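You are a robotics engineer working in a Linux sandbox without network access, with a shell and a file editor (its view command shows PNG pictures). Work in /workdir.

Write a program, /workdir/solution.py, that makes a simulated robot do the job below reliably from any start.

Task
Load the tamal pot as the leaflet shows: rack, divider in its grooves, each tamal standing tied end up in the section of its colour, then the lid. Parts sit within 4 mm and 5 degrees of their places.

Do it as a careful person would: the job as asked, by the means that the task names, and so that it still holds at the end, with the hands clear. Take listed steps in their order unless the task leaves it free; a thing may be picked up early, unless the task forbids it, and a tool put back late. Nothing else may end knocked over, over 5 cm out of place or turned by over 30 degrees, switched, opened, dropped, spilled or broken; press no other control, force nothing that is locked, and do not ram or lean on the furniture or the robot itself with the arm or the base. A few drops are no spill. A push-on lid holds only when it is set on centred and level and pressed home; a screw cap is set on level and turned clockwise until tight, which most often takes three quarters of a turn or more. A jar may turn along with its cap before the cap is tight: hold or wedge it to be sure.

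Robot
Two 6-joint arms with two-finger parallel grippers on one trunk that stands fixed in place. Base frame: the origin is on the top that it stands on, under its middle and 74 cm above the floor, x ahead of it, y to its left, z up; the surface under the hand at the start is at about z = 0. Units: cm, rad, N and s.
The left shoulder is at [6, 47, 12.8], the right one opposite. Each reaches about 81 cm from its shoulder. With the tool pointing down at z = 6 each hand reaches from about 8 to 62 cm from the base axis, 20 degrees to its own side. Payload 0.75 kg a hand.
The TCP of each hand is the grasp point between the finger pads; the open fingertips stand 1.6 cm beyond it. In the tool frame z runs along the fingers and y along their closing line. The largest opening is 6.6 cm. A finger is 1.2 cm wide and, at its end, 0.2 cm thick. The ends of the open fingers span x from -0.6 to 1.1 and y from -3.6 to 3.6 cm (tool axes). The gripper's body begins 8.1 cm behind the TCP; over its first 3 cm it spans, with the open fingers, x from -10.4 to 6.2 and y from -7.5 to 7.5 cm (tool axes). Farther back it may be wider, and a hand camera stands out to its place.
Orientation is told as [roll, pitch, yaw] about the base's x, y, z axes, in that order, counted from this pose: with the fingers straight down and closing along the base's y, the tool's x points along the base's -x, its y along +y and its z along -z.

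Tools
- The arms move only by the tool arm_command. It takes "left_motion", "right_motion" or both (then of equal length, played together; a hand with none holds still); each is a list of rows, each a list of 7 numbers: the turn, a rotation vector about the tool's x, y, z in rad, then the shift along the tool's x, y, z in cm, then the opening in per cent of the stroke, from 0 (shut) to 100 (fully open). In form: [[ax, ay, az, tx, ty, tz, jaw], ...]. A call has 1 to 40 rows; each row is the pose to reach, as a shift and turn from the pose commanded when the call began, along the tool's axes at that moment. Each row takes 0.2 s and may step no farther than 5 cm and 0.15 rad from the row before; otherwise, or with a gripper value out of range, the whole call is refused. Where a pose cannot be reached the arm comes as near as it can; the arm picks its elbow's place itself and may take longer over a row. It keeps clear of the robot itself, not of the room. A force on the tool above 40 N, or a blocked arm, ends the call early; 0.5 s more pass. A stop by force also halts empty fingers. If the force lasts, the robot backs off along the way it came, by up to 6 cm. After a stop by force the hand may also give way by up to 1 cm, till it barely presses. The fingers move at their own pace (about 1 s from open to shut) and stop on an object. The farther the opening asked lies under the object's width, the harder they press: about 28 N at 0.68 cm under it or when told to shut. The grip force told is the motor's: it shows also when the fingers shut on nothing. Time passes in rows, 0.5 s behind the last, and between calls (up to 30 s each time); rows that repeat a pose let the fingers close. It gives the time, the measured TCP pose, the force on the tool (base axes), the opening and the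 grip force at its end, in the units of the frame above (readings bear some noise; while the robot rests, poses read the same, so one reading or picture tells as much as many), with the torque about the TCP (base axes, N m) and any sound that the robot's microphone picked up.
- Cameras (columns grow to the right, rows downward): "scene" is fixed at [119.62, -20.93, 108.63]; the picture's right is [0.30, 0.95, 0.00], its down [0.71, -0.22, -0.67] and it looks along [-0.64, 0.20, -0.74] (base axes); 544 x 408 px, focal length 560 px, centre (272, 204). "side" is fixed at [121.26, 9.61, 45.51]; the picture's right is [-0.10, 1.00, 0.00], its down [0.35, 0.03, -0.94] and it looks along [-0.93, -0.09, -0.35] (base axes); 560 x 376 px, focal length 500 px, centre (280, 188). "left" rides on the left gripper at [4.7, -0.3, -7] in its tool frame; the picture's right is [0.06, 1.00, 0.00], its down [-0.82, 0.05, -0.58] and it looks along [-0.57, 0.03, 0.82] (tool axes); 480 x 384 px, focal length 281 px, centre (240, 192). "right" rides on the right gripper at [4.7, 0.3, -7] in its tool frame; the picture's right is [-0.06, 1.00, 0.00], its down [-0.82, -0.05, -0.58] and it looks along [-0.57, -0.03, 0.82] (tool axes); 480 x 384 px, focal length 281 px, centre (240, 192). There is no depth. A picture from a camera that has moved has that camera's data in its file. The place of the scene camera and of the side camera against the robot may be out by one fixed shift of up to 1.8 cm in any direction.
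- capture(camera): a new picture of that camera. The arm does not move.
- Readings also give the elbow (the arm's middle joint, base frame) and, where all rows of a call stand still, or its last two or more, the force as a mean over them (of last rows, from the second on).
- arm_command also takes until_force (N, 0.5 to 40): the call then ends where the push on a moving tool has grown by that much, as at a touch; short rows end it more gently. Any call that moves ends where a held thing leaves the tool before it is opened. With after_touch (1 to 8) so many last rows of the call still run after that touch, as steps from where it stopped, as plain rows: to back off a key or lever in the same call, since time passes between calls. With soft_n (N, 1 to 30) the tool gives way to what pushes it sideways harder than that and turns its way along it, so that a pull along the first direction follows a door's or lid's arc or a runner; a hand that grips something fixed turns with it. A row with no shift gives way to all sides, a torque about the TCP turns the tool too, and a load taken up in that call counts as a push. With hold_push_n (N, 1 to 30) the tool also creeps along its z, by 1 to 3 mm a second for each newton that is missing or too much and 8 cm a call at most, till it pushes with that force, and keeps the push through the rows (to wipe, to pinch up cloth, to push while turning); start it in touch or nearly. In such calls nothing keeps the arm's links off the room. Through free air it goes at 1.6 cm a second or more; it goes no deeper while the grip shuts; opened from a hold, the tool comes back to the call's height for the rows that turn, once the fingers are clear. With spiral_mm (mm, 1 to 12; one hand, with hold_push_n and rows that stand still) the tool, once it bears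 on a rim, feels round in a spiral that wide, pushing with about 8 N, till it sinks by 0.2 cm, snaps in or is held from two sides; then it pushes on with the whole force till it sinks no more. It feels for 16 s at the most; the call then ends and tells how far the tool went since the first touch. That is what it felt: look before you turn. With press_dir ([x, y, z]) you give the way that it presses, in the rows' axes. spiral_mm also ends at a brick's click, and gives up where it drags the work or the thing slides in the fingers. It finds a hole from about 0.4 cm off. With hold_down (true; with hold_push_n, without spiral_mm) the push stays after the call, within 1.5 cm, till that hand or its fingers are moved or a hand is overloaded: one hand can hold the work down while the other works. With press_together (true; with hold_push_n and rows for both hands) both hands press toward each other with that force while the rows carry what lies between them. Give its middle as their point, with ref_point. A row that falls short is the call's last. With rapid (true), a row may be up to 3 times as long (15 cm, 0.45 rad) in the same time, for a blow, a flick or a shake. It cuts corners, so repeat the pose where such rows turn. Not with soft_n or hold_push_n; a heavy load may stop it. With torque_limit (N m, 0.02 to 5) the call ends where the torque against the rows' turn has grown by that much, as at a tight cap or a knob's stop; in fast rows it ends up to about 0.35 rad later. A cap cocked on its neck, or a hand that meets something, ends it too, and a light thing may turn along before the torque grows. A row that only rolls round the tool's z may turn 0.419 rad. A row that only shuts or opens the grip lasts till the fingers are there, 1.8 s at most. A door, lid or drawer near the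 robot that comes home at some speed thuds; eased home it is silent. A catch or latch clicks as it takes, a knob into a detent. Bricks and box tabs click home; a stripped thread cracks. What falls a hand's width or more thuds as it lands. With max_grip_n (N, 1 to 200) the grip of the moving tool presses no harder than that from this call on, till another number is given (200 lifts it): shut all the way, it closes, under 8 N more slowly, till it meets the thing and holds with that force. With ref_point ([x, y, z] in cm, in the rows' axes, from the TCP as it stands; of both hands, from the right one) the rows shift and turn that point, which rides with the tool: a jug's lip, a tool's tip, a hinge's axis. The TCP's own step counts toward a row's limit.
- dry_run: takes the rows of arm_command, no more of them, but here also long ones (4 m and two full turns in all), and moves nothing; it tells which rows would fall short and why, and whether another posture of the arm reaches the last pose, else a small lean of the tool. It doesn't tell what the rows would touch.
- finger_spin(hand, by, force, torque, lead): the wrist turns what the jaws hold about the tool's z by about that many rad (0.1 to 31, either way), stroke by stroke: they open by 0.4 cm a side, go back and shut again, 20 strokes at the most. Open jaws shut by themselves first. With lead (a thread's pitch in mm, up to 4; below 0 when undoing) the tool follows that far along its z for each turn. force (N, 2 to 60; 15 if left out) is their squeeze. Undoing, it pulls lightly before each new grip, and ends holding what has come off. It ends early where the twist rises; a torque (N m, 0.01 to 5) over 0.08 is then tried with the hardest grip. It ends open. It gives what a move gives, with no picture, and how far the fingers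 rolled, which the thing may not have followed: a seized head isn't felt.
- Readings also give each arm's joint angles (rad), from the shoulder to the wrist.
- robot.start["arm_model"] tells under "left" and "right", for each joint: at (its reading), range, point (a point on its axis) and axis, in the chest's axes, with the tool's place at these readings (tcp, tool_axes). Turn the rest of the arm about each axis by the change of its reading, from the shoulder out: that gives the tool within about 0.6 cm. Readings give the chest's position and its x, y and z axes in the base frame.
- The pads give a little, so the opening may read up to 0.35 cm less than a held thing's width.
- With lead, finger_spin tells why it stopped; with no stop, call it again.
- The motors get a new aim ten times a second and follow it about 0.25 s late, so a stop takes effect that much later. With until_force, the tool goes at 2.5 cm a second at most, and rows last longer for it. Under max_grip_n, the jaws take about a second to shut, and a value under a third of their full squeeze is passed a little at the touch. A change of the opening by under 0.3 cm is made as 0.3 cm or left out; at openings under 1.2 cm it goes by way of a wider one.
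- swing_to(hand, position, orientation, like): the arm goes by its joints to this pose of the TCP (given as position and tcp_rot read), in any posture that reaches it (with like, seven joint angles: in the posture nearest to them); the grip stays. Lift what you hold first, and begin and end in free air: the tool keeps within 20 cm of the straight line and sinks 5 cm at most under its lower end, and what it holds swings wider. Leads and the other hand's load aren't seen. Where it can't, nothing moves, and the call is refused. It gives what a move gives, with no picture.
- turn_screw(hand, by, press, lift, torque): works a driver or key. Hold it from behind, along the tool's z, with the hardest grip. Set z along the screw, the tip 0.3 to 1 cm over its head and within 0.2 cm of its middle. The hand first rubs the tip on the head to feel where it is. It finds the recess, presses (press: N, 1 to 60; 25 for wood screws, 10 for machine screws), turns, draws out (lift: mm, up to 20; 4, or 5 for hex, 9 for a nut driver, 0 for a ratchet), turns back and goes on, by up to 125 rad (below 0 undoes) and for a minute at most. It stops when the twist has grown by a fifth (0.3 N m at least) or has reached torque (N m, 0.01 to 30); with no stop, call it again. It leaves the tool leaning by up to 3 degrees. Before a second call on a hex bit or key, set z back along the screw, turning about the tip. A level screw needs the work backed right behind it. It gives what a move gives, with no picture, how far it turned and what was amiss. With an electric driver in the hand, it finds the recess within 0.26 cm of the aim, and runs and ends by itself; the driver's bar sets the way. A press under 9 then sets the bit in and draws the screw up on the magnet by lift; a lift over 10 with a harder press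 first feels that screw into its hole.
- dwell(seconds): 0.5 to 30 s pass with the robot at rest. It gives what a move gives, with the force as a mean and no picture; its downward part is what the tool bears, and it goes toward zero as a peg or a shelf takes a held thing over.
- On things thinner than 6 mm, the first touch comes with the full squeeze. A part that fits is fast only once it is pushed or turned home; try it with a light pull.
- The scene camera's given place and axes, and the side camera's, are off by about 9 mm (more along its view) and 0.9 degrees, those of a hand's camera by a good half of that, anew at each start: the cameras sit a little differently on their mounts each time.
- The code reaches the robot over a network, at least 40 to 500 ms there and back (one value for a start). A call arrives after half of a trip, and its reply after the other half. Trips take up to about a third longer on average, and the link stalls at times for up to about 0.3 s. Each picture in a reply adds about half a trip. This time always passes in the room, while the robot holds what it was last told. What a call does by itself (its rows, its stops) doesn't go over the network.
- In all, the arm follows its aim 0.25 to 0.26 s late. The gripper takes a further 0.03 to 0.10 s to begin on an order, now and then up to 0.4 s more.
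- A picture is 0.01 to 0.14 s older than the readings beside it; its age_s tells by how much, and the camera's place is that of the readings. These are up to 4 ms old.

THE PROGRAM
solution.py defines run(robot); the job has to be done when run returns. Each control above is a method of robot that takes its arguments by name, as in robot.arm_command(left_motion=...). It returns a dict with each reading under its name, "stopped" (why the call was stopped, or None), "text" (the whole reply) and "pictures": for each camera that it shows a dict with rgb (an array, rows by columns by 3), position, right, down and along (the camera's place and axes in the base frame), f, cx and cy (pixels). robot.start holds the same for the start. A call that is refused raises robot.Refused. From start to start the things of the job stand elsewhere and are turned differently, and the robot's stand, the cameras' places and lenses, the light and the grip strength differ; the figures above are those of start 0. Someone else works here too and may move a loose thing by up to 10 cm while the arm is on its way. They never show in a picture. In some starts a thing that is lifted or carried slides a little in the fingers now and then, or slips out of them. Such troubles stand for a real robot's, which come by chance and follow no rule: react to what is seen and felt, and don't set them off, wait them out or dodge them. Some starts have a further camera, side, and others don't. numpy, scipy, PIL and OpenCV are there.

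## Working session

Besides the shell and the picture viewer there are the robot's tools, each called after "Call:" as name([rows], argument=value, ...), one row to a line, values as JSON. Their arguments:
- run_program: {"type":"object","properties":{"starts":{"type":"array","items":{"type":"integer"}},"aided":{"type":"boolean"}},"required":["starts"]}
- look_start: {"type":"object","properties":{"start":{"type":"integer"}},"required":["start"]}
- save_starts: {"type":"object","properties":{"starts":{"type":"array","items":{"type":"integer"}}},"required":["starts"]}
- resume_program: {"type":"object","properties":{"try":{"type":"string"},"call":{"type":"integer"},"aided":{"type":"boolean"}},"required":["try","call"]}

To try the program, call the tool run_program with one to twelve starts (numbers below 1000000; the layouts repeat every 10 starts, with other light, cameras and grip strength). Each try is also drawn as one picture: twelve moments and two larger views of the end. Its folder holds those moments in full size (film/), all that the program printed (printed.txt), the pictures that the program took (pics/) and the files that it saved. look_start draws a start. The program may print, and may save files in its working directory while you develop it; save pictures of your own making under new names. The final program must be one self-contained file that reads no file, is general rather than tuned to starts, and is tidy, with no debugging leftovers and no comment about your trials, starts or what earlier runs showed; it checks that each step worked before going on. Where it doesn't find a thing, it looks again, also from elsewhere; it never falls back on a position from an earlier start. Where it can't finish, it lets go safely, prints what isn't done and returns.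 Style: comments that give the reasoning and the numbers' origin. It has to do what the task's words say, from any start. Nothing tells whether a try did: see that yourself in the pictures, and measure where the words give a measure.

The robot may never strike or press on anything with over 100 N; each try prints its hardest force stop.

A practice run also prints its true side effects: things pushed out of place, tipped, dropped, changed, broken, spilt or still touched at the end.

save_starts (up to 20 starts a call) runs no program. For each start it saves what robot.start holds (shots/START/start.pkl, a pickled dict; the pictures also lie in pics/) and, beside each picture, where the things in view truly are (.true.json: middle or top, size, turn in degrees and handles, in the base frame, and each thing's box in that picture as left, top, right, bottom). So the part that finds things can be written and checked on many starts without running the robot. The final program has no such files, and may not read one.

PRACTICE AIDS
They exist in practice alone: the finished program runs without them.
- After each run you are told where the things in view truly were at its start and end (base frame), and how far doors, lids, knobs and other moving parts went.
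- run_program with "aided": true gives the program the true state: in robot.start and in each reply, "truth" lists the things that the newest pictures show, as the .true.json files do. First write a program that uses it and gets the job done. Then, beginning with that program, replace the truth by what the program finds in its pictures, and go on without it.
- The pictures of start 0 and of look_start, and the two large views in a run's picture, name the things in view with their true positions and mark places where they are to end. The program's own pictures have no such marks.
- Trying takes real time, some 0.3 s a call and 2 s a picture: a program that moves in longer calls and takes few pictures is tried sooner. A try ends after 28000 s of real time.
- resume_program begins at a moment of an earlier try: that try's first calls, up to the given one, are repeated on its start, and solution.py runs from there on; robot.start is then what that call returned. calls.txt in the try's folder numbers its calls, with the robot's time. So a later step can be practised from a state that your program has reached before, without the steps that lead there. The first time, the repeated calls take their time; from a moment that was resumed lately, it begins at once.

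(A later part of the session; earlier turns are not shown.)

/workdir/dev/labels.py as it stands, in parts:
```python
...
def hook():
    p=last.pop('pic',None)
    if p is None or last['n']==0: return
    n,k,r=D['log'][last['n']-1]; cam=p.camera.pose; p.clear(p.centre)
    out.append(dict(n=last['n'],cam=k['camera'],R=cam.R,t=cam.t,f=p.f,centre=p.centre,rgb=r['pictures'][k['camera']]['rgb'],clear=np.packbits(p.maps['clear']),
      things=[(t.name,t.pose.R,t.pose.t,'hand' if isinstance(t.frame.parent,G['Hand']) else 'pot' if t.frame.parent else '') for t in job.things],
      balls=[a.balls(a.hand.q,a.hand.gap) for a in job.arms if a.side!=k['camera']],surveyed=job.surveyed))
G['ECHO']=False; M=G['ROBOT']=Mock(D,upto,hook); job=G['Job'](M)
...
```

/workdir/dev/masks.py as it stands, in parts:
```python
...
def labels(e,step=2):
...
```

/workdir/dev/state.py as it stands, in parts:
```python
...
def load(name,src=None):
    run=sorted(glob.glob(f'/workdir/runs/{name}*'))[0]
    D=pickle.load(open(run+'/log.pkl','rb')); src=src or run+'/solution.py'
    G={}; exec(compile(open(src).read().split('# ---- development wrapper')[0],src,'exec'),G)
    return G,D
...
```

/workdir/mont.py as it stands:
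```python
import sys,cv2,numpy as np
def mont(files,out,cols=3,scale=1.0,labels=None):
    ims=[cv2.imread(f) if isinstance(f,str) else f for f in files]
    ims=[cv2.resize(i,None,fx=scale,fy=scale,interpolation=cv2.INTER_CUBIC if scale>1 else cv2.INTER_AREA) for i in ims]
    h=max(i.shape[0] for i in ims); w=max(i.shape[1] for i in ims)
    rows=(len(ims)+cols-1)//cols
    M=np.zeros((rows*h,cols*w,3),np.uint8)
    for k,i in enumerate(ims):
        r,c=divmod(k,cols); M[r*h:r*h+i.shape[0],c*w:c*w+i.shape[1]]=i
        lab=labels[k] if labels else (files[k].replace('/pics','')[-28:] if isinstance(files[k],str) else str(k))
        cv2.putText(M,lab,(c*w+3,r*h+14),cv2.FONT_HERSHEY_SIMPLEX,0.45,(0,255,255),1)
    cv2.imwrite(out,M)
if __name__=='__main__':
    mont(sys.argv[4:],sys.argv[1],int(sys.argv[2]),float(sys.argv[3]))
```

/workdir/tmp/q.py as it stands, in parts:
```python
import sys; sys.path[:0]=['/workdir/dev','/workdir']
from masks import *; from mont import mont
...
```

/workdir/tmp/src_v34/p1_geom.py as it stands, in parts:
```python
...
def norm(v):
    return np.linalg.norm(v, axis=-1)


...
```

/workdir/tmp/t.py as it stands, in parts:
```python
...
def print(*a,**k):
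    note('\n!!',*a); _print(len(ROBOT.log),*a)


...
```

View /workdir/tmp/m.png

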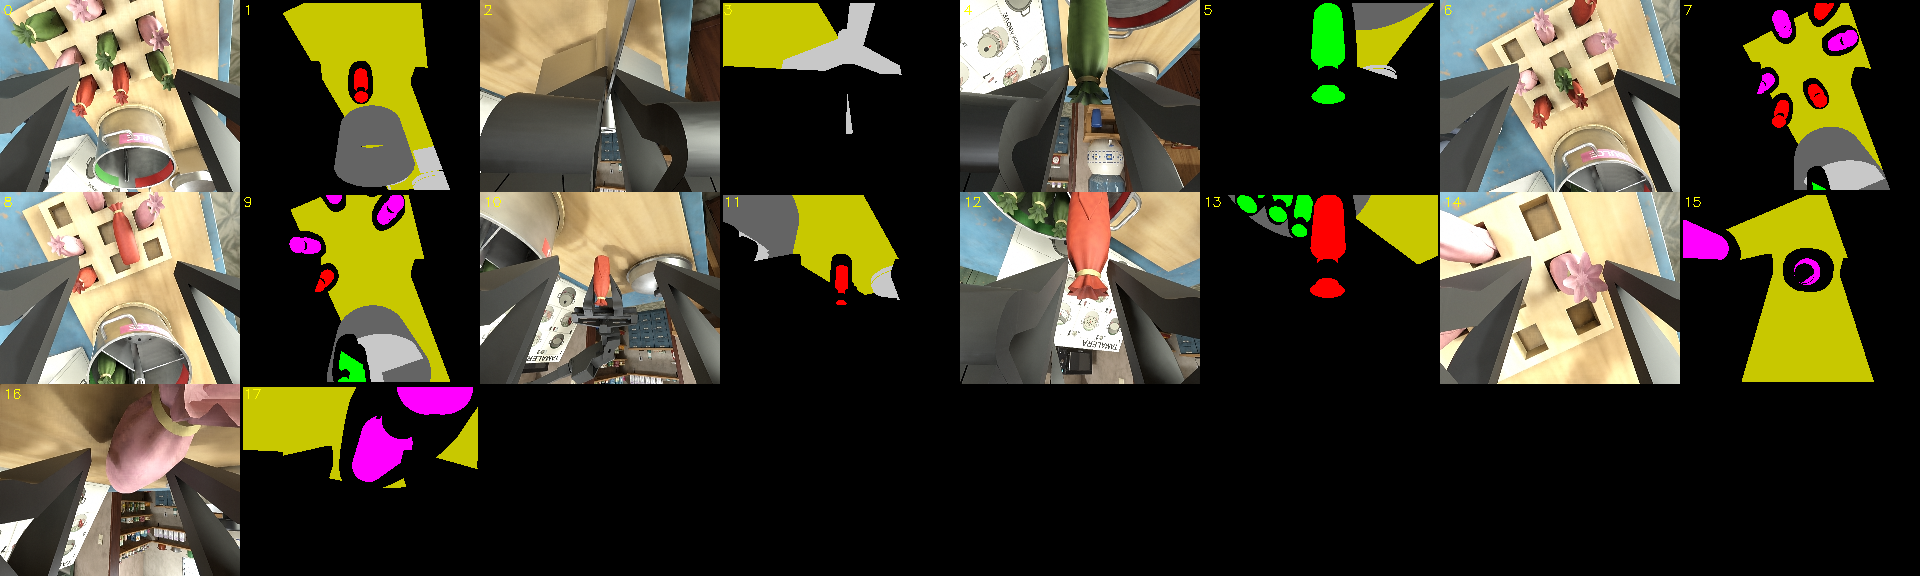

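```bash
cd /workdir && python3 -c "import matplotlib; print(matplotlib.__version__)"; cat > dev/pixels.py <<'EOF'
import sys,glob,os; sys.path[:0]=['/workdir/dev','/workdir']
from masks import *
rng=np.random.default_rng(0)
for f in sorted(glob.glob('/workdir/tmp/lab/*.pkl')):
    o=f.replace('/lab/','/pix/')
    if os.path.exists(o): continue
    rows=[]
    for e in pickle.load(open(f,'rb')):
        if not e['surveyed'] or e['cam'] not in('left','right'): continue
        l,w=labels(e,3); soft=cv2.GaussianBlur(e['rgb'].astype(np.float32),(0,0),1.0)[::3,::3]
        for k in range(1,7):
            i=np.flatnonzero(l.ravel()==k); i=rng.permutation(i)[:300]
            rows.append(np.c_[np.full(len(i),e['n']),np.full(len(i),e['cam']=='right'),np.full(len(i),k),w.ravel()[i],soft.reshape(-1,3)[i]].astype(np.float32))
    pickle.dump(np.vstack(rows),open(o,'wb')); print(o,flush=True)
EOF
mkdir -p tmp/pix; OPENBLAS_NUM_THREADS=1 python3 dev/pixels.py; cat > tmp/cloud.py <<'EOF'
import sys,glob,pickle,numpy as np,cv2; sys.path[:0]=['/workdir']
from mont import mont
col={1:(0,200,0),2:(0,0,255),3:(255,0,255),4:(0,200,200)}
ims=[];labs=[]
for name in sys.argv[1:]:
    P=pickle.load(open(f'tmp/pix/{name}.pkl','rb')); P=P[(P[:,1]==0)&(P[:,3]<2)]; P=P[np.random.permutation(len(P))[:30000]]
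    for a,b in((5,4),(5,6),(4,6)):
        im=np.zeros((320,320,3),np.uint8)
        for k in col:
            q=P[P[:,2]==k]; im[319-(q[:,b]*1.24).astype(int),(q[:,a]*1.24).astype(int)]=col[k]
        ims.append(im); labs.append(name[4:]+' x=%s y=%s'%('RGB'[a-4],'RGB'[b-4]))
mont(ims,'tmp/m.png',6,1,labs)
EOF
python3 tmp/cloud.py $(ls tmp/pix | sed 's/.pkl//' | head -8); cat tmp/lab.out
```

```text
/workdir/tmp/pix/034_start11.pkl
/workdir/tmp/pix/034_start14.pkl
/workdir/tmp/pix/034_start18.pkl
/workdir/tmp/pix/034_start19.pklTraceback (most recent call last):
  File "<string>", line 1, in <module>
    import matplotlib; print(matplotlib.__version__)
    ^^^^^^^^^^^^^^^^^
ModuleNotFoundError: No module named 'matplotlib'
```

View /workdir/tmp/m.png

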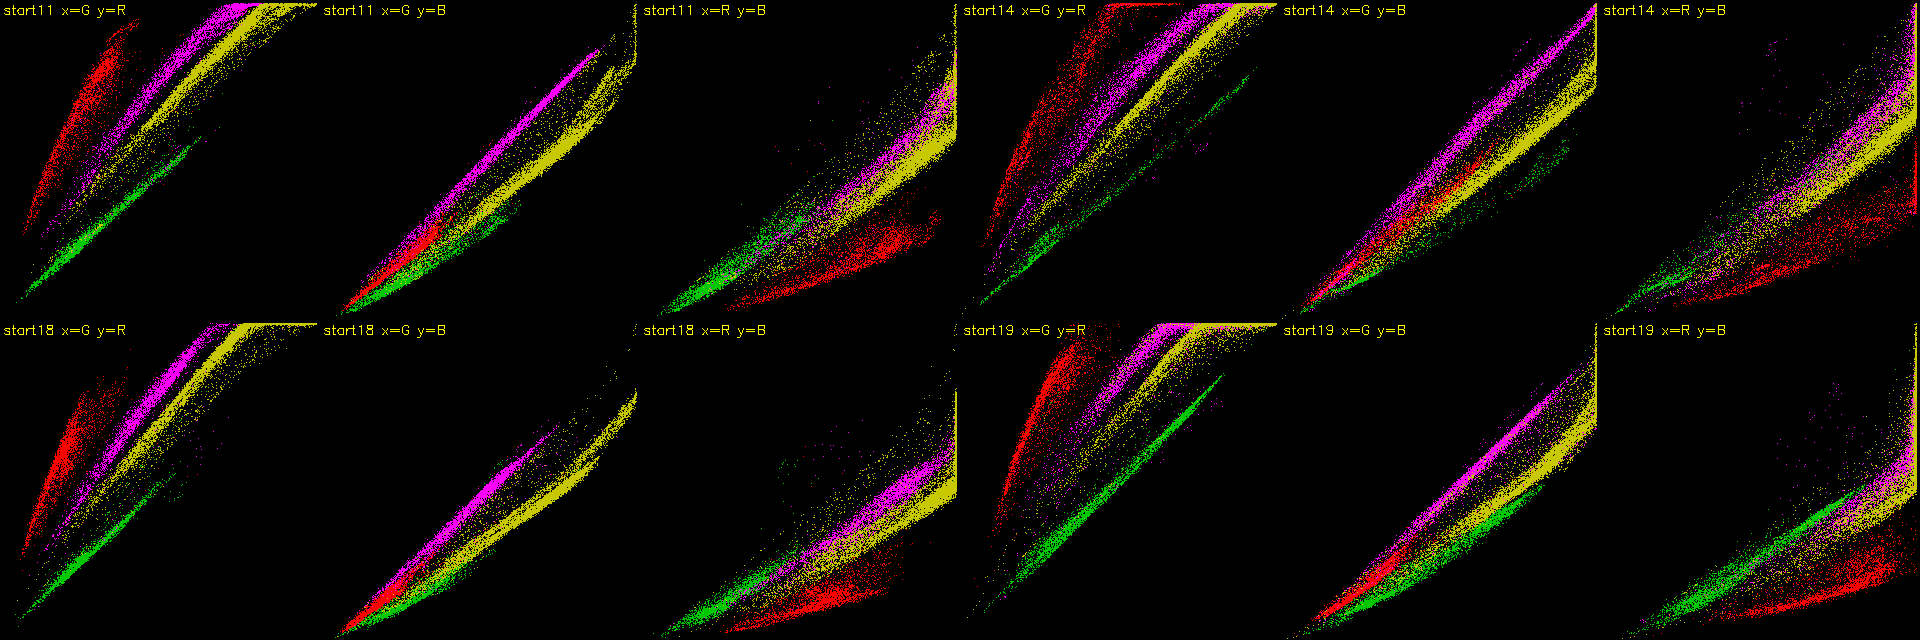

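```bash
cd /workdir && sleep 560; cat tmp/lab.out
```

```text
029_start30 146 366 368
029_start3 152 371 373
029_start31 144 353 355
029_start32 158 381 383
029_start35 153 376 378
029_start36 147 361 363
029_start38 154 367 369
033_start10 154 371 373
033_start16 168 413 415
033_start7 176 449 451
```

```bash
cd /workdir && sleep 120; cat tmp/lab.out | tail -3; OPENBLAS_NUM_THREADS=1 python3 dev/pixels.py >/dev/null; cat > tmp/tone.py <<'EOF'
import glob,pickle,numpy as np
from scipy.optimize import minimize
np.set_printoptions(precision=2,suppress=True,linewidth=200)
S={}
for f in sorted(glob.glob('tmp/pix/*.pkl')):
    P=pickle.load(open(f,'rb'))
    for c in(0,1):
        q=P[(P[:,1]==c)&(P[:,3]<2)&(P[:,4:].max(1)<248)&(P[:,4:].max(1)>45)]
        S[f[12:-4],c]=[q[q[:,2]==k][::max(1,(q[:,2]==k).sum()//2500),4:]/255 for k in(1,2,3,4)]
def chroma(v,p):
    l=np.log(v+abs(p[0]))+p[1]*v+p[2]*v**3
    return np.c_[l[:,0]-l[:,1],l[:,2]-l[:,1]]
def cost(p):
    t=[]
    for k,cl in S.items():
        if k[1]: continue
        c=[chroma(v,p) for v in cl]; m=[np.median(x,0) for x in c]
        scale=np.linalg.norm(m[2]-m[3])
        t.append(np.mean([np.log(np.percentile(np.linalg.norm(x-mm,axis=1),75)/scale) for x,mm in zip(c,m)]))
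    return np.mean(t)
if __name__=='__main__':
  for p in([0.02,0,0],[0.02,1,1],[0.1,1,1],[0.1,3,1]): print(p,cost(p))
  r=minimize(cost,[0.05,1,1],method='Nelder-Mead',options=dict(maxfev=150)); print(r.x,r.fun)
  r2=minimize(lambda p:cost([*p,0]),[0.05,1],method='Nelder-Mead',options=dict(maxfev=100)); print(r2.x,r2.fun)
  for k,cl in S.items():
    m=[np.median(chroma(v,r.x),0) if len(v)>50 else np.full(2,np.nan) for v in cl]
    print(k,'wood',m[3],'G%.2f'%np.median(cl[3][:,1]),'| green',m[0]-m[3],'red',m[1]-m[3],'pink',m[2]-m[3])
EOF
OPENBLAS_NUM_THREADS=1 python3 tmp/tone.py
```

```text
033_start7 176 449 451
034_start12 199 480 533
034_start15 198 480 596
[0.02, 0, 0] -1.1026111
[0.02, 1, 1] -1.4001777
[0.1, 1, 1] -1.3043587
[0.1, 3, 1] -1.3122894
[0.06 1.5  0.1 ] -1.5505723159436042
[0.02 2.48] -1.5540360971163991
('start3', 0) wood [ 0.44 -0.62] G0.69 | green [-0.55 -0.19] red [1.03 0.19] pink [0.23 0.5 ]
('start3', 1) wood [ 0.37 -0.63] G0.75 | green [-0.5  -0.19] red [1.07 0.22] pink [0.35 0.53]
('start30', 0) wood [ 0.45 -0.67] G0.70 | green [-0.54 -0.14] red [1.02 0.26] pink [0.32 0.56]
('start30', 1) wood [ 0.46 -0.75] G0.68 | green [-0.55 -0.09] red [1.03 0.26] pink [0.34 0.55]
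('start31', 0) wood [ 0.41 -0.78] G0.70 | green [-0.51 -0.1 ] red [0.97 0.33] pink [0.32 0.59]
('start31', 1) wood [ 0.53 -0.78] G0.65 | green [-0.55 -0.04] red [0.94 0.3 ] pink [0.29 0.55]
('start32', 0) wood [ 0.52 -0.68] G0.64 | green [-0.58 -0.14] red [1.01 0.26] pink [0.31 0.54]
('start32', 1) wood [ 0.48 -0.7 ] G0.68 | green [-0.57 -0.13] red [1.03 0.29] pink [0.33 0.59]
('start35', 0) wood [ 0.39 -0.7 ] G0.73 | green [-0.52 -0.18] red [1.   0.27] pink [0.26 0.57]
('start35', 1) wood [ 0.49 -0.7 ] G0.70 | green [-0.52 -0.15] red [1.08 0.24] pink [0.33 0.55]
('start36', 0) wood [ 0.27 -0.58] G0.64 | green [-0.51 -0.15] red [1.   0.25] pink [0.27 0.58]
('start36', 1) wood [ 0.37 -0.64] G0.63 | green [-0.52 -0.13] red [1.02 0.24] pink [0.33 0.55]
('start38', 0) wood [ 0.42 -0.63] G0.64 | green [-0.54 -0.16] red [0.96 0.26] pink [0.29 0.55]
('start38', 1) wood [ 0.39 -0.63] G0.62 | green [-0.5  -0.16] red [0.99 0.23] pink [0.32 0.52]
('start10', 0) wood [ 0.5  -0.69] G0.64 | green [-0.59 -0.08] red [0.87 0.37] pink [0.26 0.62]
('start10', 1) wood [ 0.43 -0.71] G0.59 | green [-0.55 -0.06] red [0.92 0.3 ] pink [0.27 0.57]
('start16', 0) wood [ 0.35 -0.65] G0.66 | green [-0.56 -0.09] red [0.91 0.37] pink [0.26 0.64]
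('start16', 1) wood [ 0.31 -0.59] G0.63 | green [-0.48 -0.13] red [0.98 0.23] pink [0.33 0.51]
('start7', 0) wood [ 0.42 -0.62] G0.65 | green [-0.53 -0.14] red [0.94 0.29] pink [0.28 0.59]
('start7', 1) wood [ 0.43 -0.76] G0.70 | green [-0.54 -0.11] red [1.  0.3] pink [0.32 0.57]
('start11', 0) wood [ 0.44 -0.65] G0.71 | green [-0.53 -0.12] red [1.04 0.27] pink [0.31 0.57]
('start11', 1) wood [ 0.38 -0.58] G0.61 | green [-0.48 -0.22] red [1.  0.2] pink [0.35 0.46]
('start12', 0) wood [ 0.33 -0.52] G0.66 | green [-0.53 -0.16] red [0.95 0.24] pink [0.32 0.55]
('start12', 1) wood [ 0.39 -0.55] G0.55 | green [-0.53 -0.16] red [0.97 0.22] pink [0.3  0.53]
('start14', 0) wood [ 0.32 -0.63] G0.72 | green [-0.56 -0.12] red [1.01 0.3 ] pink [0.32 0.59]
('start14', 1) wood [ 0.37 -0.61] G0.66 | green [-0.51 -0.16] red [0.91 0.28] pink [0.32 0.53]
('start15', 0) wood [ 0.37 -0.7 ] G0.68 | green [-0.51 -0.14] red [0.98 0.27] pink [0.3  0.55]
('start15', 1) wood [ 0.44 -0.82] G0.68 | green [-0.47 -0.15] red [1.03 0.27] pink [0.36 0.49]
('start18', 0) wood [ 0.59 -0.83] G0.64 | green [-0.64 -0.04] red [0.89 0.39] pink [0.27 0.62]
('start18', 1) wood [ 0.36 -0.74] G0.62 | green [-0.51 -0.07] red [0.98 0.28] pink [0.3  0.56]
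('start19', 0) wood [ 0.64 -0.77] G0.63 | green [-0.62 -0.19] red [1.01 0.26] pink [0.31 0.51]
('start19', 1) wood [ 0.53 -0.7 ] G0.62 | green [-0.5  -0.17] red [0.98 0.24] pink [0.08 0.47]
```

```bash
cd /workdir && cat > tmp/plane.py <<'EOF'
import sys,glob,pickle,numpy as np,cv2; sys.path[:0]=['/workdir']
from mont import mont
def chroma(v):
    l=np.log(v+0.02)+2.5*v
    return np.c_[l[:,0]-l[:,1],l[:,2]-l[:,1]]
A=[]
for f in sorted(glob.glob('tmp/pix/*.pkl')):
    P=pickle.load(open(f,'rb'))
    for c in(0,1):
        q=P[P[:,1]==c]; v=q[:,4:]/255; ch=chroma(v); ok=(q[:,2]==4)&(v.max(1)<0.97)&(v.max(1)>0.4)
        A.append(np.c_[q[:,2:4],v,ch-np.median(ch[ok],0)])
A=np.vstack(A); pickle.dump(A,open('tmp/allpix.pkl','wb'))
col={1:(0,200,0),2:(0,0,255),3:(255,0,255),4:(0,200,200),5:(255,255,255),6:(255,160,0)}
ims=[];labs=[]; m=A[:,2:5].max(1)
for lab,sel,ks in (('dark',(m<0.3)&(A[:,1]<2),(1,2,3,4)),('mid',(m>0.3)&(m<0.6)&(A[:,1]<2),(1,2,3,4)),('bright',(m>0.6)&(m<0.98)&(A[:,1]<2),(1,2,3,4)),('clipped',(m>0.98)&(A[:,1]<2),(1,2,3,4)),
                   ('pot dark',(m<0.3)&(A[:,1]==2),(1,2,3)),('pot',(m>0.3)&(m<0.98)&(A[:,1]==2),(1,2,3)),('steel dark',m<0.3,(5,6)),('steel',(m>0.3)&(m<0.98),(5,6))):
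    im=np.zeros((480,480,3),np.float32)
    for k in ks:
        q=A[sel&(A[:,0]==k)]; H=np.histogram2d(-q[:,6],q[:,5],bins=240,range=[[-1.5,1.5],[-1.2,1.8]])[0]
        H=cv2.resize(np.log1p(H)/np.log1p(H.max()+1),(480,480)); im=np.maximum(im,H[...,None]**1.3*col[k])
    im=im.astype(np.uint8)
    for t in np.arange(-1.5,2,0.5):
        x=int((t+1.2)*160); y=int((1.5-t)*160); im[:,np.clip(x,0,479)]|=40 if t else 90; im[np.clip(y,0,479)]|=40 if t else 90
    ims.append(im); labs.append(lab)
mont(ims,'tmp/m.png',4,1,labs)
EOF
OPENBLAS_NUM_THREADS=1 python3 tmp/plane.py
```

```text
(no output)
```

View /workdir/tmp/m.png

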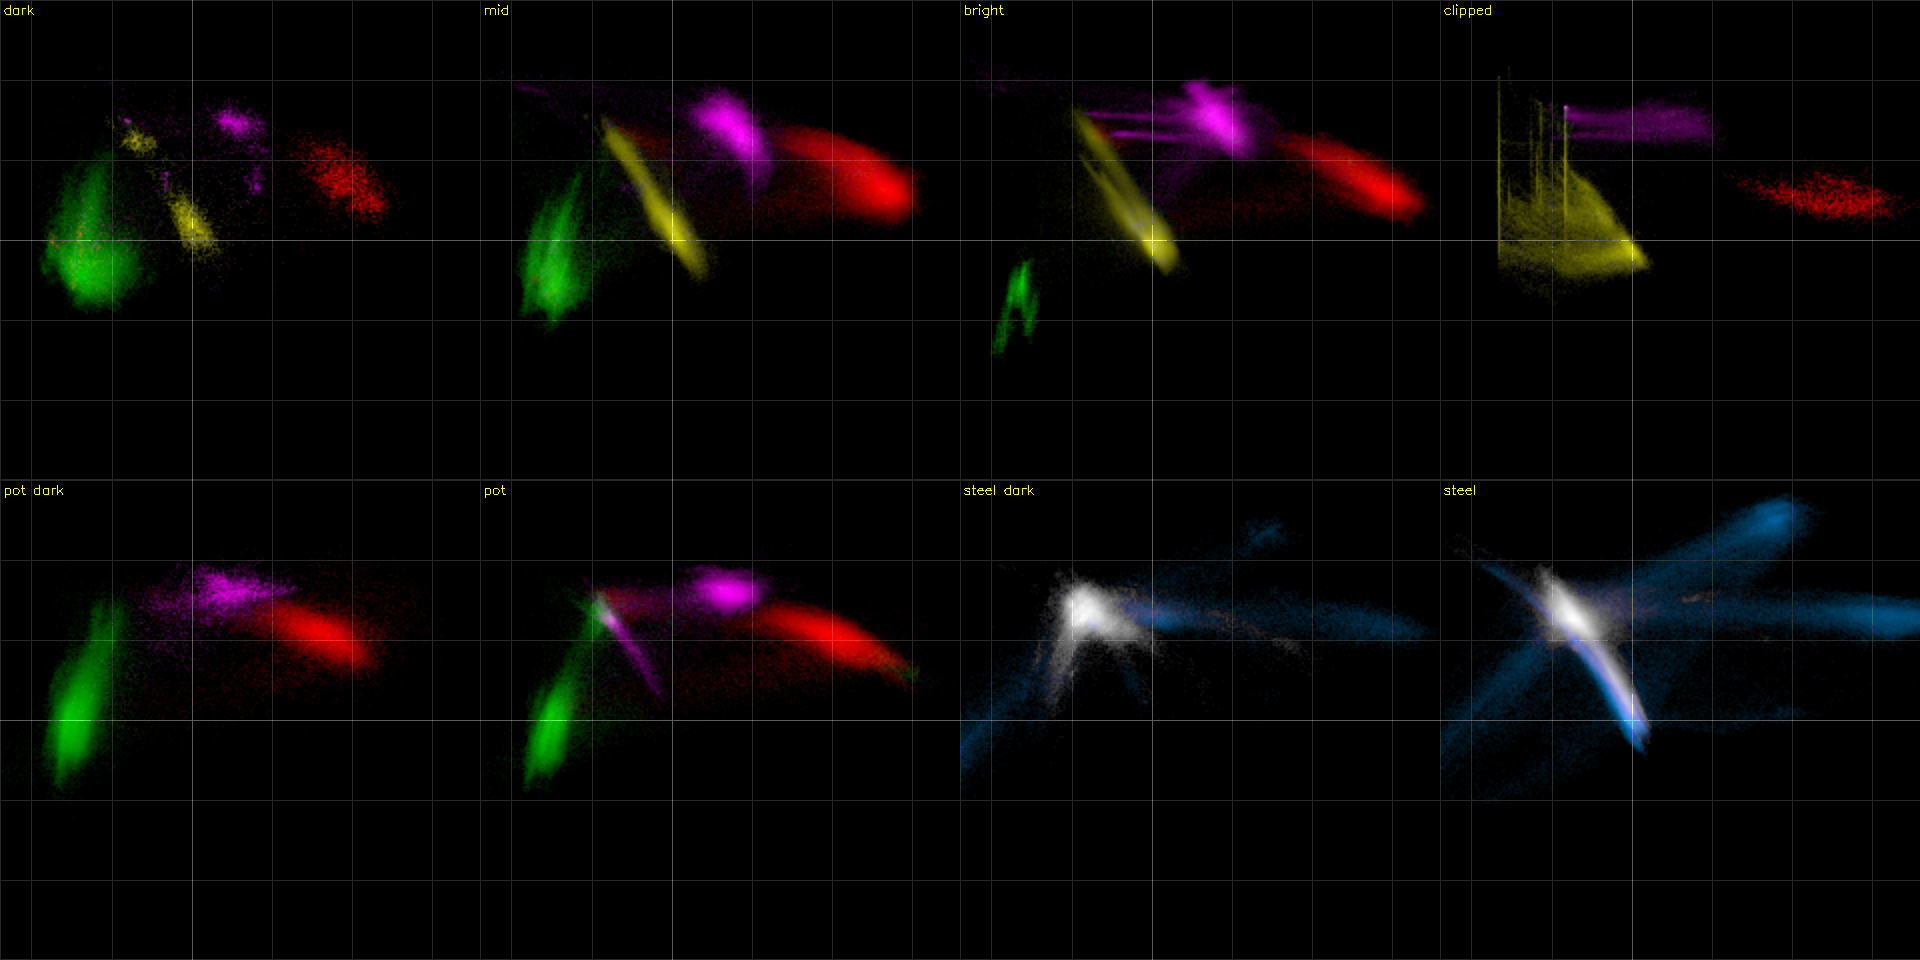

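```bash
cd /workdir && cat > tmp/pal.py <<'EOF'
import numpy as np,cv2
def norm(v): return np.linalg.norm(v,axis=-1)
def blur(image, sigma): return cv2.GaussianBlur(image, (0, 0), sigma)
class Palette:
    WOOD = np.array([0.55, -0.85])
    def __init__(self):
        self.samples = np.tile(self.WOOD, (50, 1))
    @staticmethod
    def chroma(rgb):
        logs = np.log(rgb + 0.02) + 2.5 * rgb
        return logs[..., ::2] - logs[..., 1:2]
    def learn(self, rgb):
        some = rgb[::10, ::10].reshape(-1, 3)
        some = self.chroma(some[(some[:, 0] > 0.5) & (some[:, 0] < 0.95)])
        self.samples = np.vstack([self.samples, some[norm(some - self.WOOD) < 0.5]])[:30000]
    def husks(self, soft):
        red, blue = np.moveaxis(self.chroma(soft) - np.median(self.samples, axis=0), -1, 0)
        blush, clipped = 0.85 * red + 0.52 * blue, np.clip((soft[..., 0] - 0.93) / 0.05, 0, 1)
        deep = (1 - clipped) * (red - 0.3 * blue - 0.48) + clipped * (0.52 - blue)
        margins = (np.minimum(-0.27 - blush, 0.6 - blue) - clipped, np.minimum(blush - 0.45, deep),
                   np.minimum(blush - 0.25 + 0.12 * clipped, -deep))
        return np.clip(0.5 + np.array(margins) / 0.18, 0, 1)
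EOF
cat > tmp/paltest.py <<'EOF'
import sys,glob; sys.path[:0]=['/workdir/dev','/workdir/tmp']
from masks import *; from pal import *
np.set_printoptions(precision=2,suppress=True,linewidth=200)
for f in sorted(glob.glob('/workdir/tmp/lab/*.pkl')):
    E=pickle.load(open(f,'rb')); P=pickle.load(open(f.replace('/lab/','/pix/'),'rb'))
    for c,cam in enumerate(('left','right')):
        pal=Palette(); est=[]
        for e in E:
            if e['cam']==cam: pal.learn(e['rgb'].astype(np.float32)/255); est.append(np.median(pal.samples,0))
        q=P[P[:,1]==c]; v=q[:,4:]/255; ok=(q[:,2]==4)&(v.max(1)<0.97)&(v.max(1)>0.4); true=np.median(pal.chroma(v[ok]),0)
        h=pal.husks(v); out=q[:,3]<2
        print(f[17:-4],cam[0],'true',true,'err',est[2]-true,est[-1]-true,'hit',np.array([h[k][out&(q[:,2]==k+1)].mean() for k in range(3)]),'pot',np.array([h[k][~out&(q[:,2]==k+1)].mean() for k in range(3)]),
          'wood',h[:,q[:,2]==4].mean(1),'p>r %.2f r>p %.2f'%(h[1][q[:,2]==3].mean(),h[2][q[:,2]==2].mean()))
EOF
OPENBLAS_NUM_THREADS=1 python3 tmp/paltest.py 2>/dev/null
```

```text
029_start3 l true [ 0.57 -0.82] err [-0.  0.] [-0.01  0.03] hit [0.98 0.96 0.83] pot [0.92 0.83 0.76] wood [0. 0. 0.] p>r 0.01 r>p 0.06
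029_start3 r true [ 0.48 -0.83] err [0.   0.05] [-0.01  0.03] hit [0.95 0.92 0.99] pot [0.92 0.77 0.91] wood [0. 0. 0.] p>r 0.00 r>p 0.12
029_start30 l true [ 0.59 -0.87] err [0.02 0.02] [-0.01  0.05] hit [0.98 0.96 0.98] pot [0.9  0.84 0.79] wood [0. 0. 0.] p>r 0.01 r>p 0.05
029_start30 r true [ 0.6  -0.98] err [-0.11  0.29] [-0.09  0.2 ] hit [0.94 0.89 0.85] pot [0.95 0.85 0.9 ] wood [0. 0. 0.] p>r 0.08 r>p 0.05
029_start31 l true [ 0.53 -1.03] err [0.02 0.05] [-0.02  0.09] hit [0.98 0.96 0.96] pot [0.86 0.85 0.75] wood [0. 0. 0.] p>r 0.02 r>p 0.04
029_start31 r true [ 0.69 -1.03] err [-0.14  0.35] [-0.11  0.26] hit [0.92 0.83 0.84] pot [0.92 0.87 0.87] wood [0. 0. 0.] p>r 0.09 r>p 0.05
029_start32 l true [ 0.68 -0.89] err [-0.01  0.04] [-0.02  0.04] hit [0.99 0.96 0.98] pot [0.91 0.84 0.78] wood [0. 0. 0.] p>r 0.01 r>p 0.05
029_start32 r true [ 0.62 -0.92] err [-0.12  0.19] [-0.07  0.12] hit [0.96 0.91 0.98] pot [0.94 0.87 0.92] wood [0. 0. 0.] p>r 0.01 r>p 0.05
029_start35 l true [ 0.5  -0.91] err [0.02 0.02] [-0.01  0.05] hit [0.97 0.96 0.81] pot [0.88 0.85 0.78] wood [0. 0. 0.] p>r 0.01 r>p 0.05
029_start35 r true [ 0.63 -0.92] err [-0.09  0.19] [-0.07  0.13] hit [0.95 0.86 0.9 ] pot [0.9  0.86 0.94] wood [0. 0. 0.] p>r 0.05 r>p 0.06
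029_start36 l true [ 0.36 -0.76] err [ 0.02 -0.02] [-0.01  0.  ] hit [0.96 0.97 0.99] pot [0.89 0.88 0.78] wood [0. 0. 0.] p>r 0.00 r>p 0.04
029_start36 r true [ 0.49 -0.85] err [ 0. -0.] [-0.   -0.01] hit [0.9  0.93 0.99] pot [0.94 0.73 0.92] wood [0. 0. 0.] p>r 0.00 r>p 0.09
029_start38 l true [ 0.55 -0.83] err [ 0.01 -0.01] [-0.01  0.02] hit [0.99 0.96 0.99] pot [0.89 0.87 0.7 ] wood [0. 0. 0.] p>r 0.00 r>p 0.04
029_start38 r true [ 0.51 -0.83] err [0. 0.] [-0.01  0.01] hit [0.88 0.94 0.99] pot [0.93 0.86 0.91] wood [0. 0. 0.] p>r 0.00 r>p 0.04
033_start10 l true [ 0.66 -0.9 ] err [-0.01  0.02] [-0.03  0.04] hit [0.98 0.95 0.98] pot [0.89 0.79 0.76] wood [0. 0. 0.] p>r 0.00 r>p 0.06
033_start10 r true [ 0.56 -0.93] err [-0.04  0.06] [-0.02  0.01] hit [0.96 0.83 0.98] pot [0.92 0.72 0.92] wood [0. 0. 0.] p>r 0.01 r>p 0.14
033_start16 l true [ 0.46 -0.85] err [0.01 0.01] [-0.01  0.02] hit [0.98 0.93 0.98] pot [0.86 0.84 0.7 ] wood [0. 0. 0.] p>r 0.00 r>p 0.05
033_start16 r true [ 0.4  -0.78] err [ 0.01 -0.01] [-0.   -0.01] hit [0.9  0.94 1.  ] pot [0.92 0.82 0.92] wood [0. 0. 0.] p>r 0.00 r>p 0.06
033_start7 l true [ 0.55 -0.82] err [ 0.01 -0.02] [-0.    0.01] hit [0.97 0.95 0.98] pot [0.87 0.8  0.81] wood [0.   0.   0.01] p>r 0.01 r>p 0.07
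033_start7 r true [ 0.56 -0.99] err [-0.05  0.1 ] [-0.05  0.08] hit [0.96 0.86 0.97] pot [0.82 0.88 0.91] wood [0. 0. 0.] p>r 0.01 r>p 0.07
034_start11 l true [ 0.57 -0.86] err [-0.    0.04] [-0.01  0.05] hit [0.98 0.95 0.96] pot [0.89 0.87 0.7 ] wood [0.01 0.   0.  ] p>r 0.01 r>p 0.04
034_start11 r true [ 0.5  -0.76] err [0. 0.] [-0.01  0.01] hit [0.95 0.82 0.96] pot [0.92 0.87 0.87] wood [0. 0. 0.] p>r 0.02 r>p 0.07
034_start12 l true [ 0.43 -0.68] err [-0.01  0.  ] [ 0.   -0.01] hit [0.96 0.94 0.95] pot [0.94 0.87 0.99] wood [0.01 0.   0.  ] p>r 0.01 r>p 0.04
034_start12 r true [ 0.51 -0.73] err [-0.01  0.01] [-0. -0.] hit [0.88 0.86 0.96] pot [0.96 0.87 0.89] wood [0. 0. 0.] p>r 0.02 r>p 0.06
034_start14 l true [ 0.42 -0.83] err [-0.    0.01] [0.   0.01] hit [0.97 0.95 0.75] pot [0.93 0.81 0.83] wood [0.   0.   0.01] p>r 0.03 r>p 0.05
034_start14 r true [ 0.49 -0.8 ] err [-0.01  0.02] [-0.01  0.01] hit [0.95 0.93 0.94] pot [0.95 0.81 0.89] wood [0.   0.01 0.  ] p>r 0.00 r>p 0.10
034_start15 l true [ 0.48 -0.92] err [0.02 0.01] [-0.    0.03] hit [0.99 0.93 0.88] pot [0.9  0.88 0.98] wood [0.01 0.   0.02] p>r 0.02 r>p 0.04
034_start15 r true [ 0.57 -1.07] err [-0.08  0.31] [-0.05  0.12] hit [0.92 0.87 0.86] pot [0.93 0.86 0.96] wood [0.   0.   0.02] p>r 0.10 r>p 0.05
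034_start18 l true [ 0.77 -1.09] err [-0.24  0.44] [-0.15  0.33] hit [0.95 0.97 0.8 ] pot [0.87 0.84 0.67] wood [0.01 0.   0.  ] p>r 0.13 r>p 0.03
034_start18 r true [ 0.48 -0.98] err [-0.04  0.05] [-0.02  0.01] hit [0.88 0.94 0.99] pot [0.92 0.7  0.92] wood [0. 0. 0.] p>r 0.00 r>p 0.11
034_start19 l true [ 0.83 -1.02] err [-0.21  0.28] [-0.28  0.3 ] hit [0.98 0.97 0.07] pot [0.93 0.94  nan] wood [0.01 0.03 0.01] p>r 0.61 r>p 0.01
034_start19 r true [ 0.69 -0.92] err [-0.13  0.16] [-0.06  0.08] hit [0.95 0.88 0.51] pot [0.94 0.93  nan] wood [0. 0. 0.] p>r 0.01 r>p 0.04
```

```bash
cd /workdir && cat > tmp/pal.py <<'EOF'
import numpy as np,cv2
def norm(v): return np.linalg.norm(v,axis=-1)
def blur(image, sigma): return cv2.GaussianBlur(image, (0, 0), sigma)
class Palette:
    REDS, BLUES = np.arange(0.2, 1.1, 0.02), np.arange(-1.4, -0.55, 0.02)
    def __init__(self):
        self.counts = 0
    @staticmethod
    def chroma(rgb):
        logs = np.log(rgb + 0.02) + 2.5 * rgb
        return logs[..., 0] - logs[..., 1], logs[..., 2] - logs[..., 1]
    def learn(self, rgb):
        some = rgb[::4, ::4].reshape(-1, 3)
        self.counts += np.histogram2d(*self.chroma(some[(some[:, 0] > 0.5) & (some[:, 0] < 0.96)]), (self.REDS, self.BLUES))[0]
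    @property
    def wood(self):
        i, j = np.unravel_index(blur(self.counts, 3).argmax(), self.counts.shape)
        return np.array([self.REDS[i], self.BLUES[j]])+0.01
    def husks(self, soft):
        red, blue = (value - wood for value, wood in zip(self.chroma(soft), self.wood))
        blush, clipped = 0.85 * red + 0.52 * blue, np.clip((soft[..., 0] - 0.93) / 0.05, 0, 1)
        deep = (1 - clipped) * (red - 0.3 * blue - 0.48) + clipped * (0.52 - blue)
        margins = (np.minimum(-0.27 - blush, 0.6 - blue) - clipped, np.minimum(blush - 0.45, deep),
                   np.minimum(blush - 0.25 + 0.12 * clipped, -deep))
        return np.clip(0.5 + np.array(margins) / 0.18, 0, 1)
EOF
sed -i 's/est.append(np.median(pal.samples,0))/est.append(pal.wood)/; s/true=np.median(pal.chroma(v\[ok\]),0)/true=np.median(pal.chroma(v[ok]),1)/; s/est\[2\]-true,est\[-1\]-true/est[2]-true,est[5]-true,est[-1]-true/' tmp/paltest.py; OPENBLAS_NUM_THREADS=1 python3 tmp/paltest.py 2>/dev/null
```

```text
029_start3 l true [ 0.57 -0.82] err [ 0.02 -0.01] [-0.   -0.01] [-0.   -0.01] hit [0.98 0.96 0.85] pot [0.92 0.81 0.76] wood [0. 0. 0.] p>r 0.00 r>p 0.07
029_start3 r true [ 0.48 -0.83] err [0.03 0.02] [0.01 0.04] [ 0.01 -0.  ] hit [0.95 0.92 0.99] pot [0.92 0.74 0.91] wood [0. 0. 0.] p>r 0.00 r>p 0.14
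029_start30 l true [ 0.59 -0.87] err [ 0.06 -0.02] [ 0.06 -0.02] [ 0.02 -0.02] hit [0.98 0.96 0.98] pot [0.9  0.82 0.79] wood [0. 0. 0.] p>r 0.00 r>p 0.06
029_start30 r true [ 0.6  -0.98] err [0.03 0.01] [0.03 0.01] [ 0.01 -0.01] hit [0.94 0.88 0.96] pot [0.95 0.77 0.91] wood [0. 0. 0.] p>r 0.01 r>p 0.11
029_start31 l true [ 0.53 -1.03] err [ 0.06 -0.02] [ 0.04 -0.  ] [ 0.02 -0.02] hit [0.98 0.96 0.98] pot [0.85 0.8  0.76] wood [0. 0. 0.] p>r 0.01 r>p 0.06
029_start31 r true [ 0.69 -1.03] err [-0.02  0.02] [-0.    0.02] [-0.  0.] hit [0.91 0.82 0.98] pot [0.91 0.78 0.89] wood [0. 0. 0.] p>r 0.00 r>p 0.12
029_start32 l true [ 0.68 -0.89] err [ 0.03 -0.02] [ 0.01 -0.02] [ 0.01 -0.  ] hit [0.99 0.96 0.99] pot [0.91 0.82 0.78] wood [0. 0. 0.] p>r 0.00 r>p 0.06
029_start32 r true [ 0.62 -0.92] err [0.01 0.03] [0.01 0.03] [ 0.01 -0.01] hit [0.96 0.9  0.99] pot [0.94 0.83 0.92] wood [0. 0. 0.] p>r 0.00 r>p 0.08
029_start35 l true [ 0.5  -0.91] err [ 0.05 -0.04] [ 0.05 -0.04] [ 0.01 -0.02] hit [0.96 0.96 0.83] pot [0.88 0.83 0.78] wood [0. 0. 0.] p>r 0.00 r>p 0.05
029_start35 r true [ 0.63 -0.92] err [0.02 0.01] [0.02 0.01] [ 0.02 -0.01] hit [0.95 0.85 0.97] pot [0.9  0.79 0.94] wood [0. 0. 0.] p>r 0.00 r>p 0.10
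029_start36 l true [ 0.36 -0.76] err [ 0.01 -0.03] [ 0.01 -0.03] [ 0.01 -0.03] hit [0.96 0.96 0.99] pot [0.89 0.86 0.78] wood [0. 0. 0.] p>r 0.00 r>p 0.05
029_start36 r true [ 0.49 -0.85] err [ 0.   -0.02] [ 0.02 -0.02] [ 0.   -0.02] hit [0.9  0.93 0.99] pot [0.94 0.71 0.92] wood [0. 0. 0.] p>r 0.00 r>p 0.10
029_start38 l true [ 0.55 -0.83] err [ 0.02 -0.02] [ 0. -0.] [ 0.   -0.02] hit [0.99 0.96 0.99] pot [0.88 0.86 0.7 ] wood [0. 0. 0.] p>r 0.00 r>p 0.05
029_start38 r true [ 0.51 -0.83] err [ 0.02 -0.02] [ 0.02 -0.  ] [ 0.   -0.02] hit [0.88 0.94 0.99] pot [0.93 0.86 0.91] wood [0. 0. 0.] p>r 0.00 r>p 0.04
033_start10 l true [ 0.66 -0.9 ] err [ 0.01 -0.01] [ 0.01 -0.01] [ 0.01 -0.01] hit [0.98 0.94 0.98] pot [0.89 0.74 0.76] wood [0. 0. 0.] p>r 0.00 r>p 0.08
033_start10 r true [ 0.56 -0.93] err [-0.01  0.02] [-0.01  0.02] [-0.01  0.  ] hit [0.96 0.83 0.98] pot [0.92 0.7  0.92] wood [0. 0. 0.] p>r 0.00 r>p 0.15
033_start16 l true [ 0.46 -0.85] err [0.01 0.  ] [0.01 0.  ] [ 0.01 -0.02] hit [0.98 0.93 0.99] pot [0.86 0.82 0.7 ] wood [0. 0. 0.] p>r 0.00 r>p 0.05
033_start16 r true [ 0.4  -0.78] err [ 0.01 -0.01] [0.03 0.01] [ 0.01 -0.01] hit [0.9  0.94 1.  ] pot [0.92 0.81 0.92] wood [0. 0. 0.] p>r 0.00 r>p 0.06
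033_start7 l true [ 0.55 -0.82] err [ 0.02 -0.03] [ 0.02 -0.01] [ 0.02 -0.03] hit [0.97 0.94 0.98] pot [0.87 0.78 0.82] wood [0.   0.   0.01] p>r 0.01 r>p 0.08
033_start7 r true [ 0.56 -0.99] err [-0.01  0.  ] [0.01 0.02] [-0.01  0.  ] hit [0.96 0.85 0.98] pot [0.82 0.86 0.91] wood [0. 0. 0.] p>r 0.01 r>p 0.08
034_start11 l true [ 0.57 -0.86] err [0.02 0.01] [0.02 0.01] [ 0.02 -0.01] hit [0.98 0.95 0.96] pot [0.89 0.86 0.7 ] wood [0.01 0.   0.  ] p>r 0.01 r>p 0.05
034_start11 r true [ 0.5  -0.76] err [ 0.01 -0.01] [ 0.03 -0.01] [ 0.01 -0.01] hit [0.95 0.81 0.97] pot [0.92 0.86 0.87] wood [0. 0. 0.] p>r 0.02 r>p 0.07
034_start12 l true [ 0.43 -0.68] err [0.   0.01] [0.   0.01] [ 0.02 -0.03] hit [0.96 0.93 0.95] pot [0.94 0.86 0.99] wood [0.01 0.   0.  ] p>r 0.01 r>p 0.05
034_start12 r true [ 0.51 -0.73] err [ 0. -0.] [ 0. -0.] [ 0. -0.] hit [0.88 0.86 0.96] pot [0.96 0.87 0.89] wood [0. 0. 0.] p>r 0.02 r>p 0.06
034_start14 l true [ 0.42 -0.83] err [0.01 0.  ] [-0.01  0.  ] [ 0.01 -0.02] hit [0.97 0.95 0.76] pot [0.93 0.79 0.83] wood [0.   0.   0.01] p>r 0.02 r>p 0.05
034_start14 r true [ 0.49 -0.8 ] err [0.   0.01] [0.   0.01] [0.   0.01] hit [0.95 0.93 0.94] pot [0.95 0.8  0.89] wood [0.   0.01 0.  ] p>r 0.00 r>p 0.10
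034_start15 l true [ 0.48 -0.92] err [ 0.05 -0.01] [ 0.03 -0.01] [ 0.03 -0.01] hit [0.99 0.93 0.89] pot [0.9  0.87 0.98] wood [0.01 0.   0.02] p>r 0.01 r>p 0.04
034_start15 r true [ 0.57 -1.07] err [ 0.02 -0.02] [0.04 0.  ] [ 0.   -0.02] hit [0.91 0.86 0.96] pot [0.92 0.84 0.97] wood [0.   0.   0.02] p>r 0.01 r>p 0.07
034_start18 l true [ 0.77 -1.09] err [0.   0.02] [0.   0.04] [ 0.02 -0.  ] hit [0.94 0.95 0.97] pot [0.85 0.61 0.7 ] wood [0.01 0.   0.  ] p>r 0.00 r>p 0.10
034_start18 r true [ 0.48 -0.98] err [-0.01  0.01] [0.01 0.01] [-0.01 -0.01] hit [0.88 0.94 0.99] pot [0.92 0.67 0.92] wood [0. 0. 0.] p>r 0.00 r>p 0.12
034_start19 l true [ 0.83 -1.02] err [ 0.02 -0.07] [ 0.02 -0.07] [-0.   -0.05] hit [0.99 0.95 0.79] pot [0.94 0.83  nan] wood [0.01 0.   0.04] p>r 0.01 r>p 0.05
034_start19 r true [ 0.69 -0.92] err [-0.02  0.05] [-0.02  0.05] [ 0.   -0.01] hit [0.95 0.87 0.51] pot [0.94 0.91  nan] wood [0. 0. 0.] p>r 0.00 r>p 0.06
```

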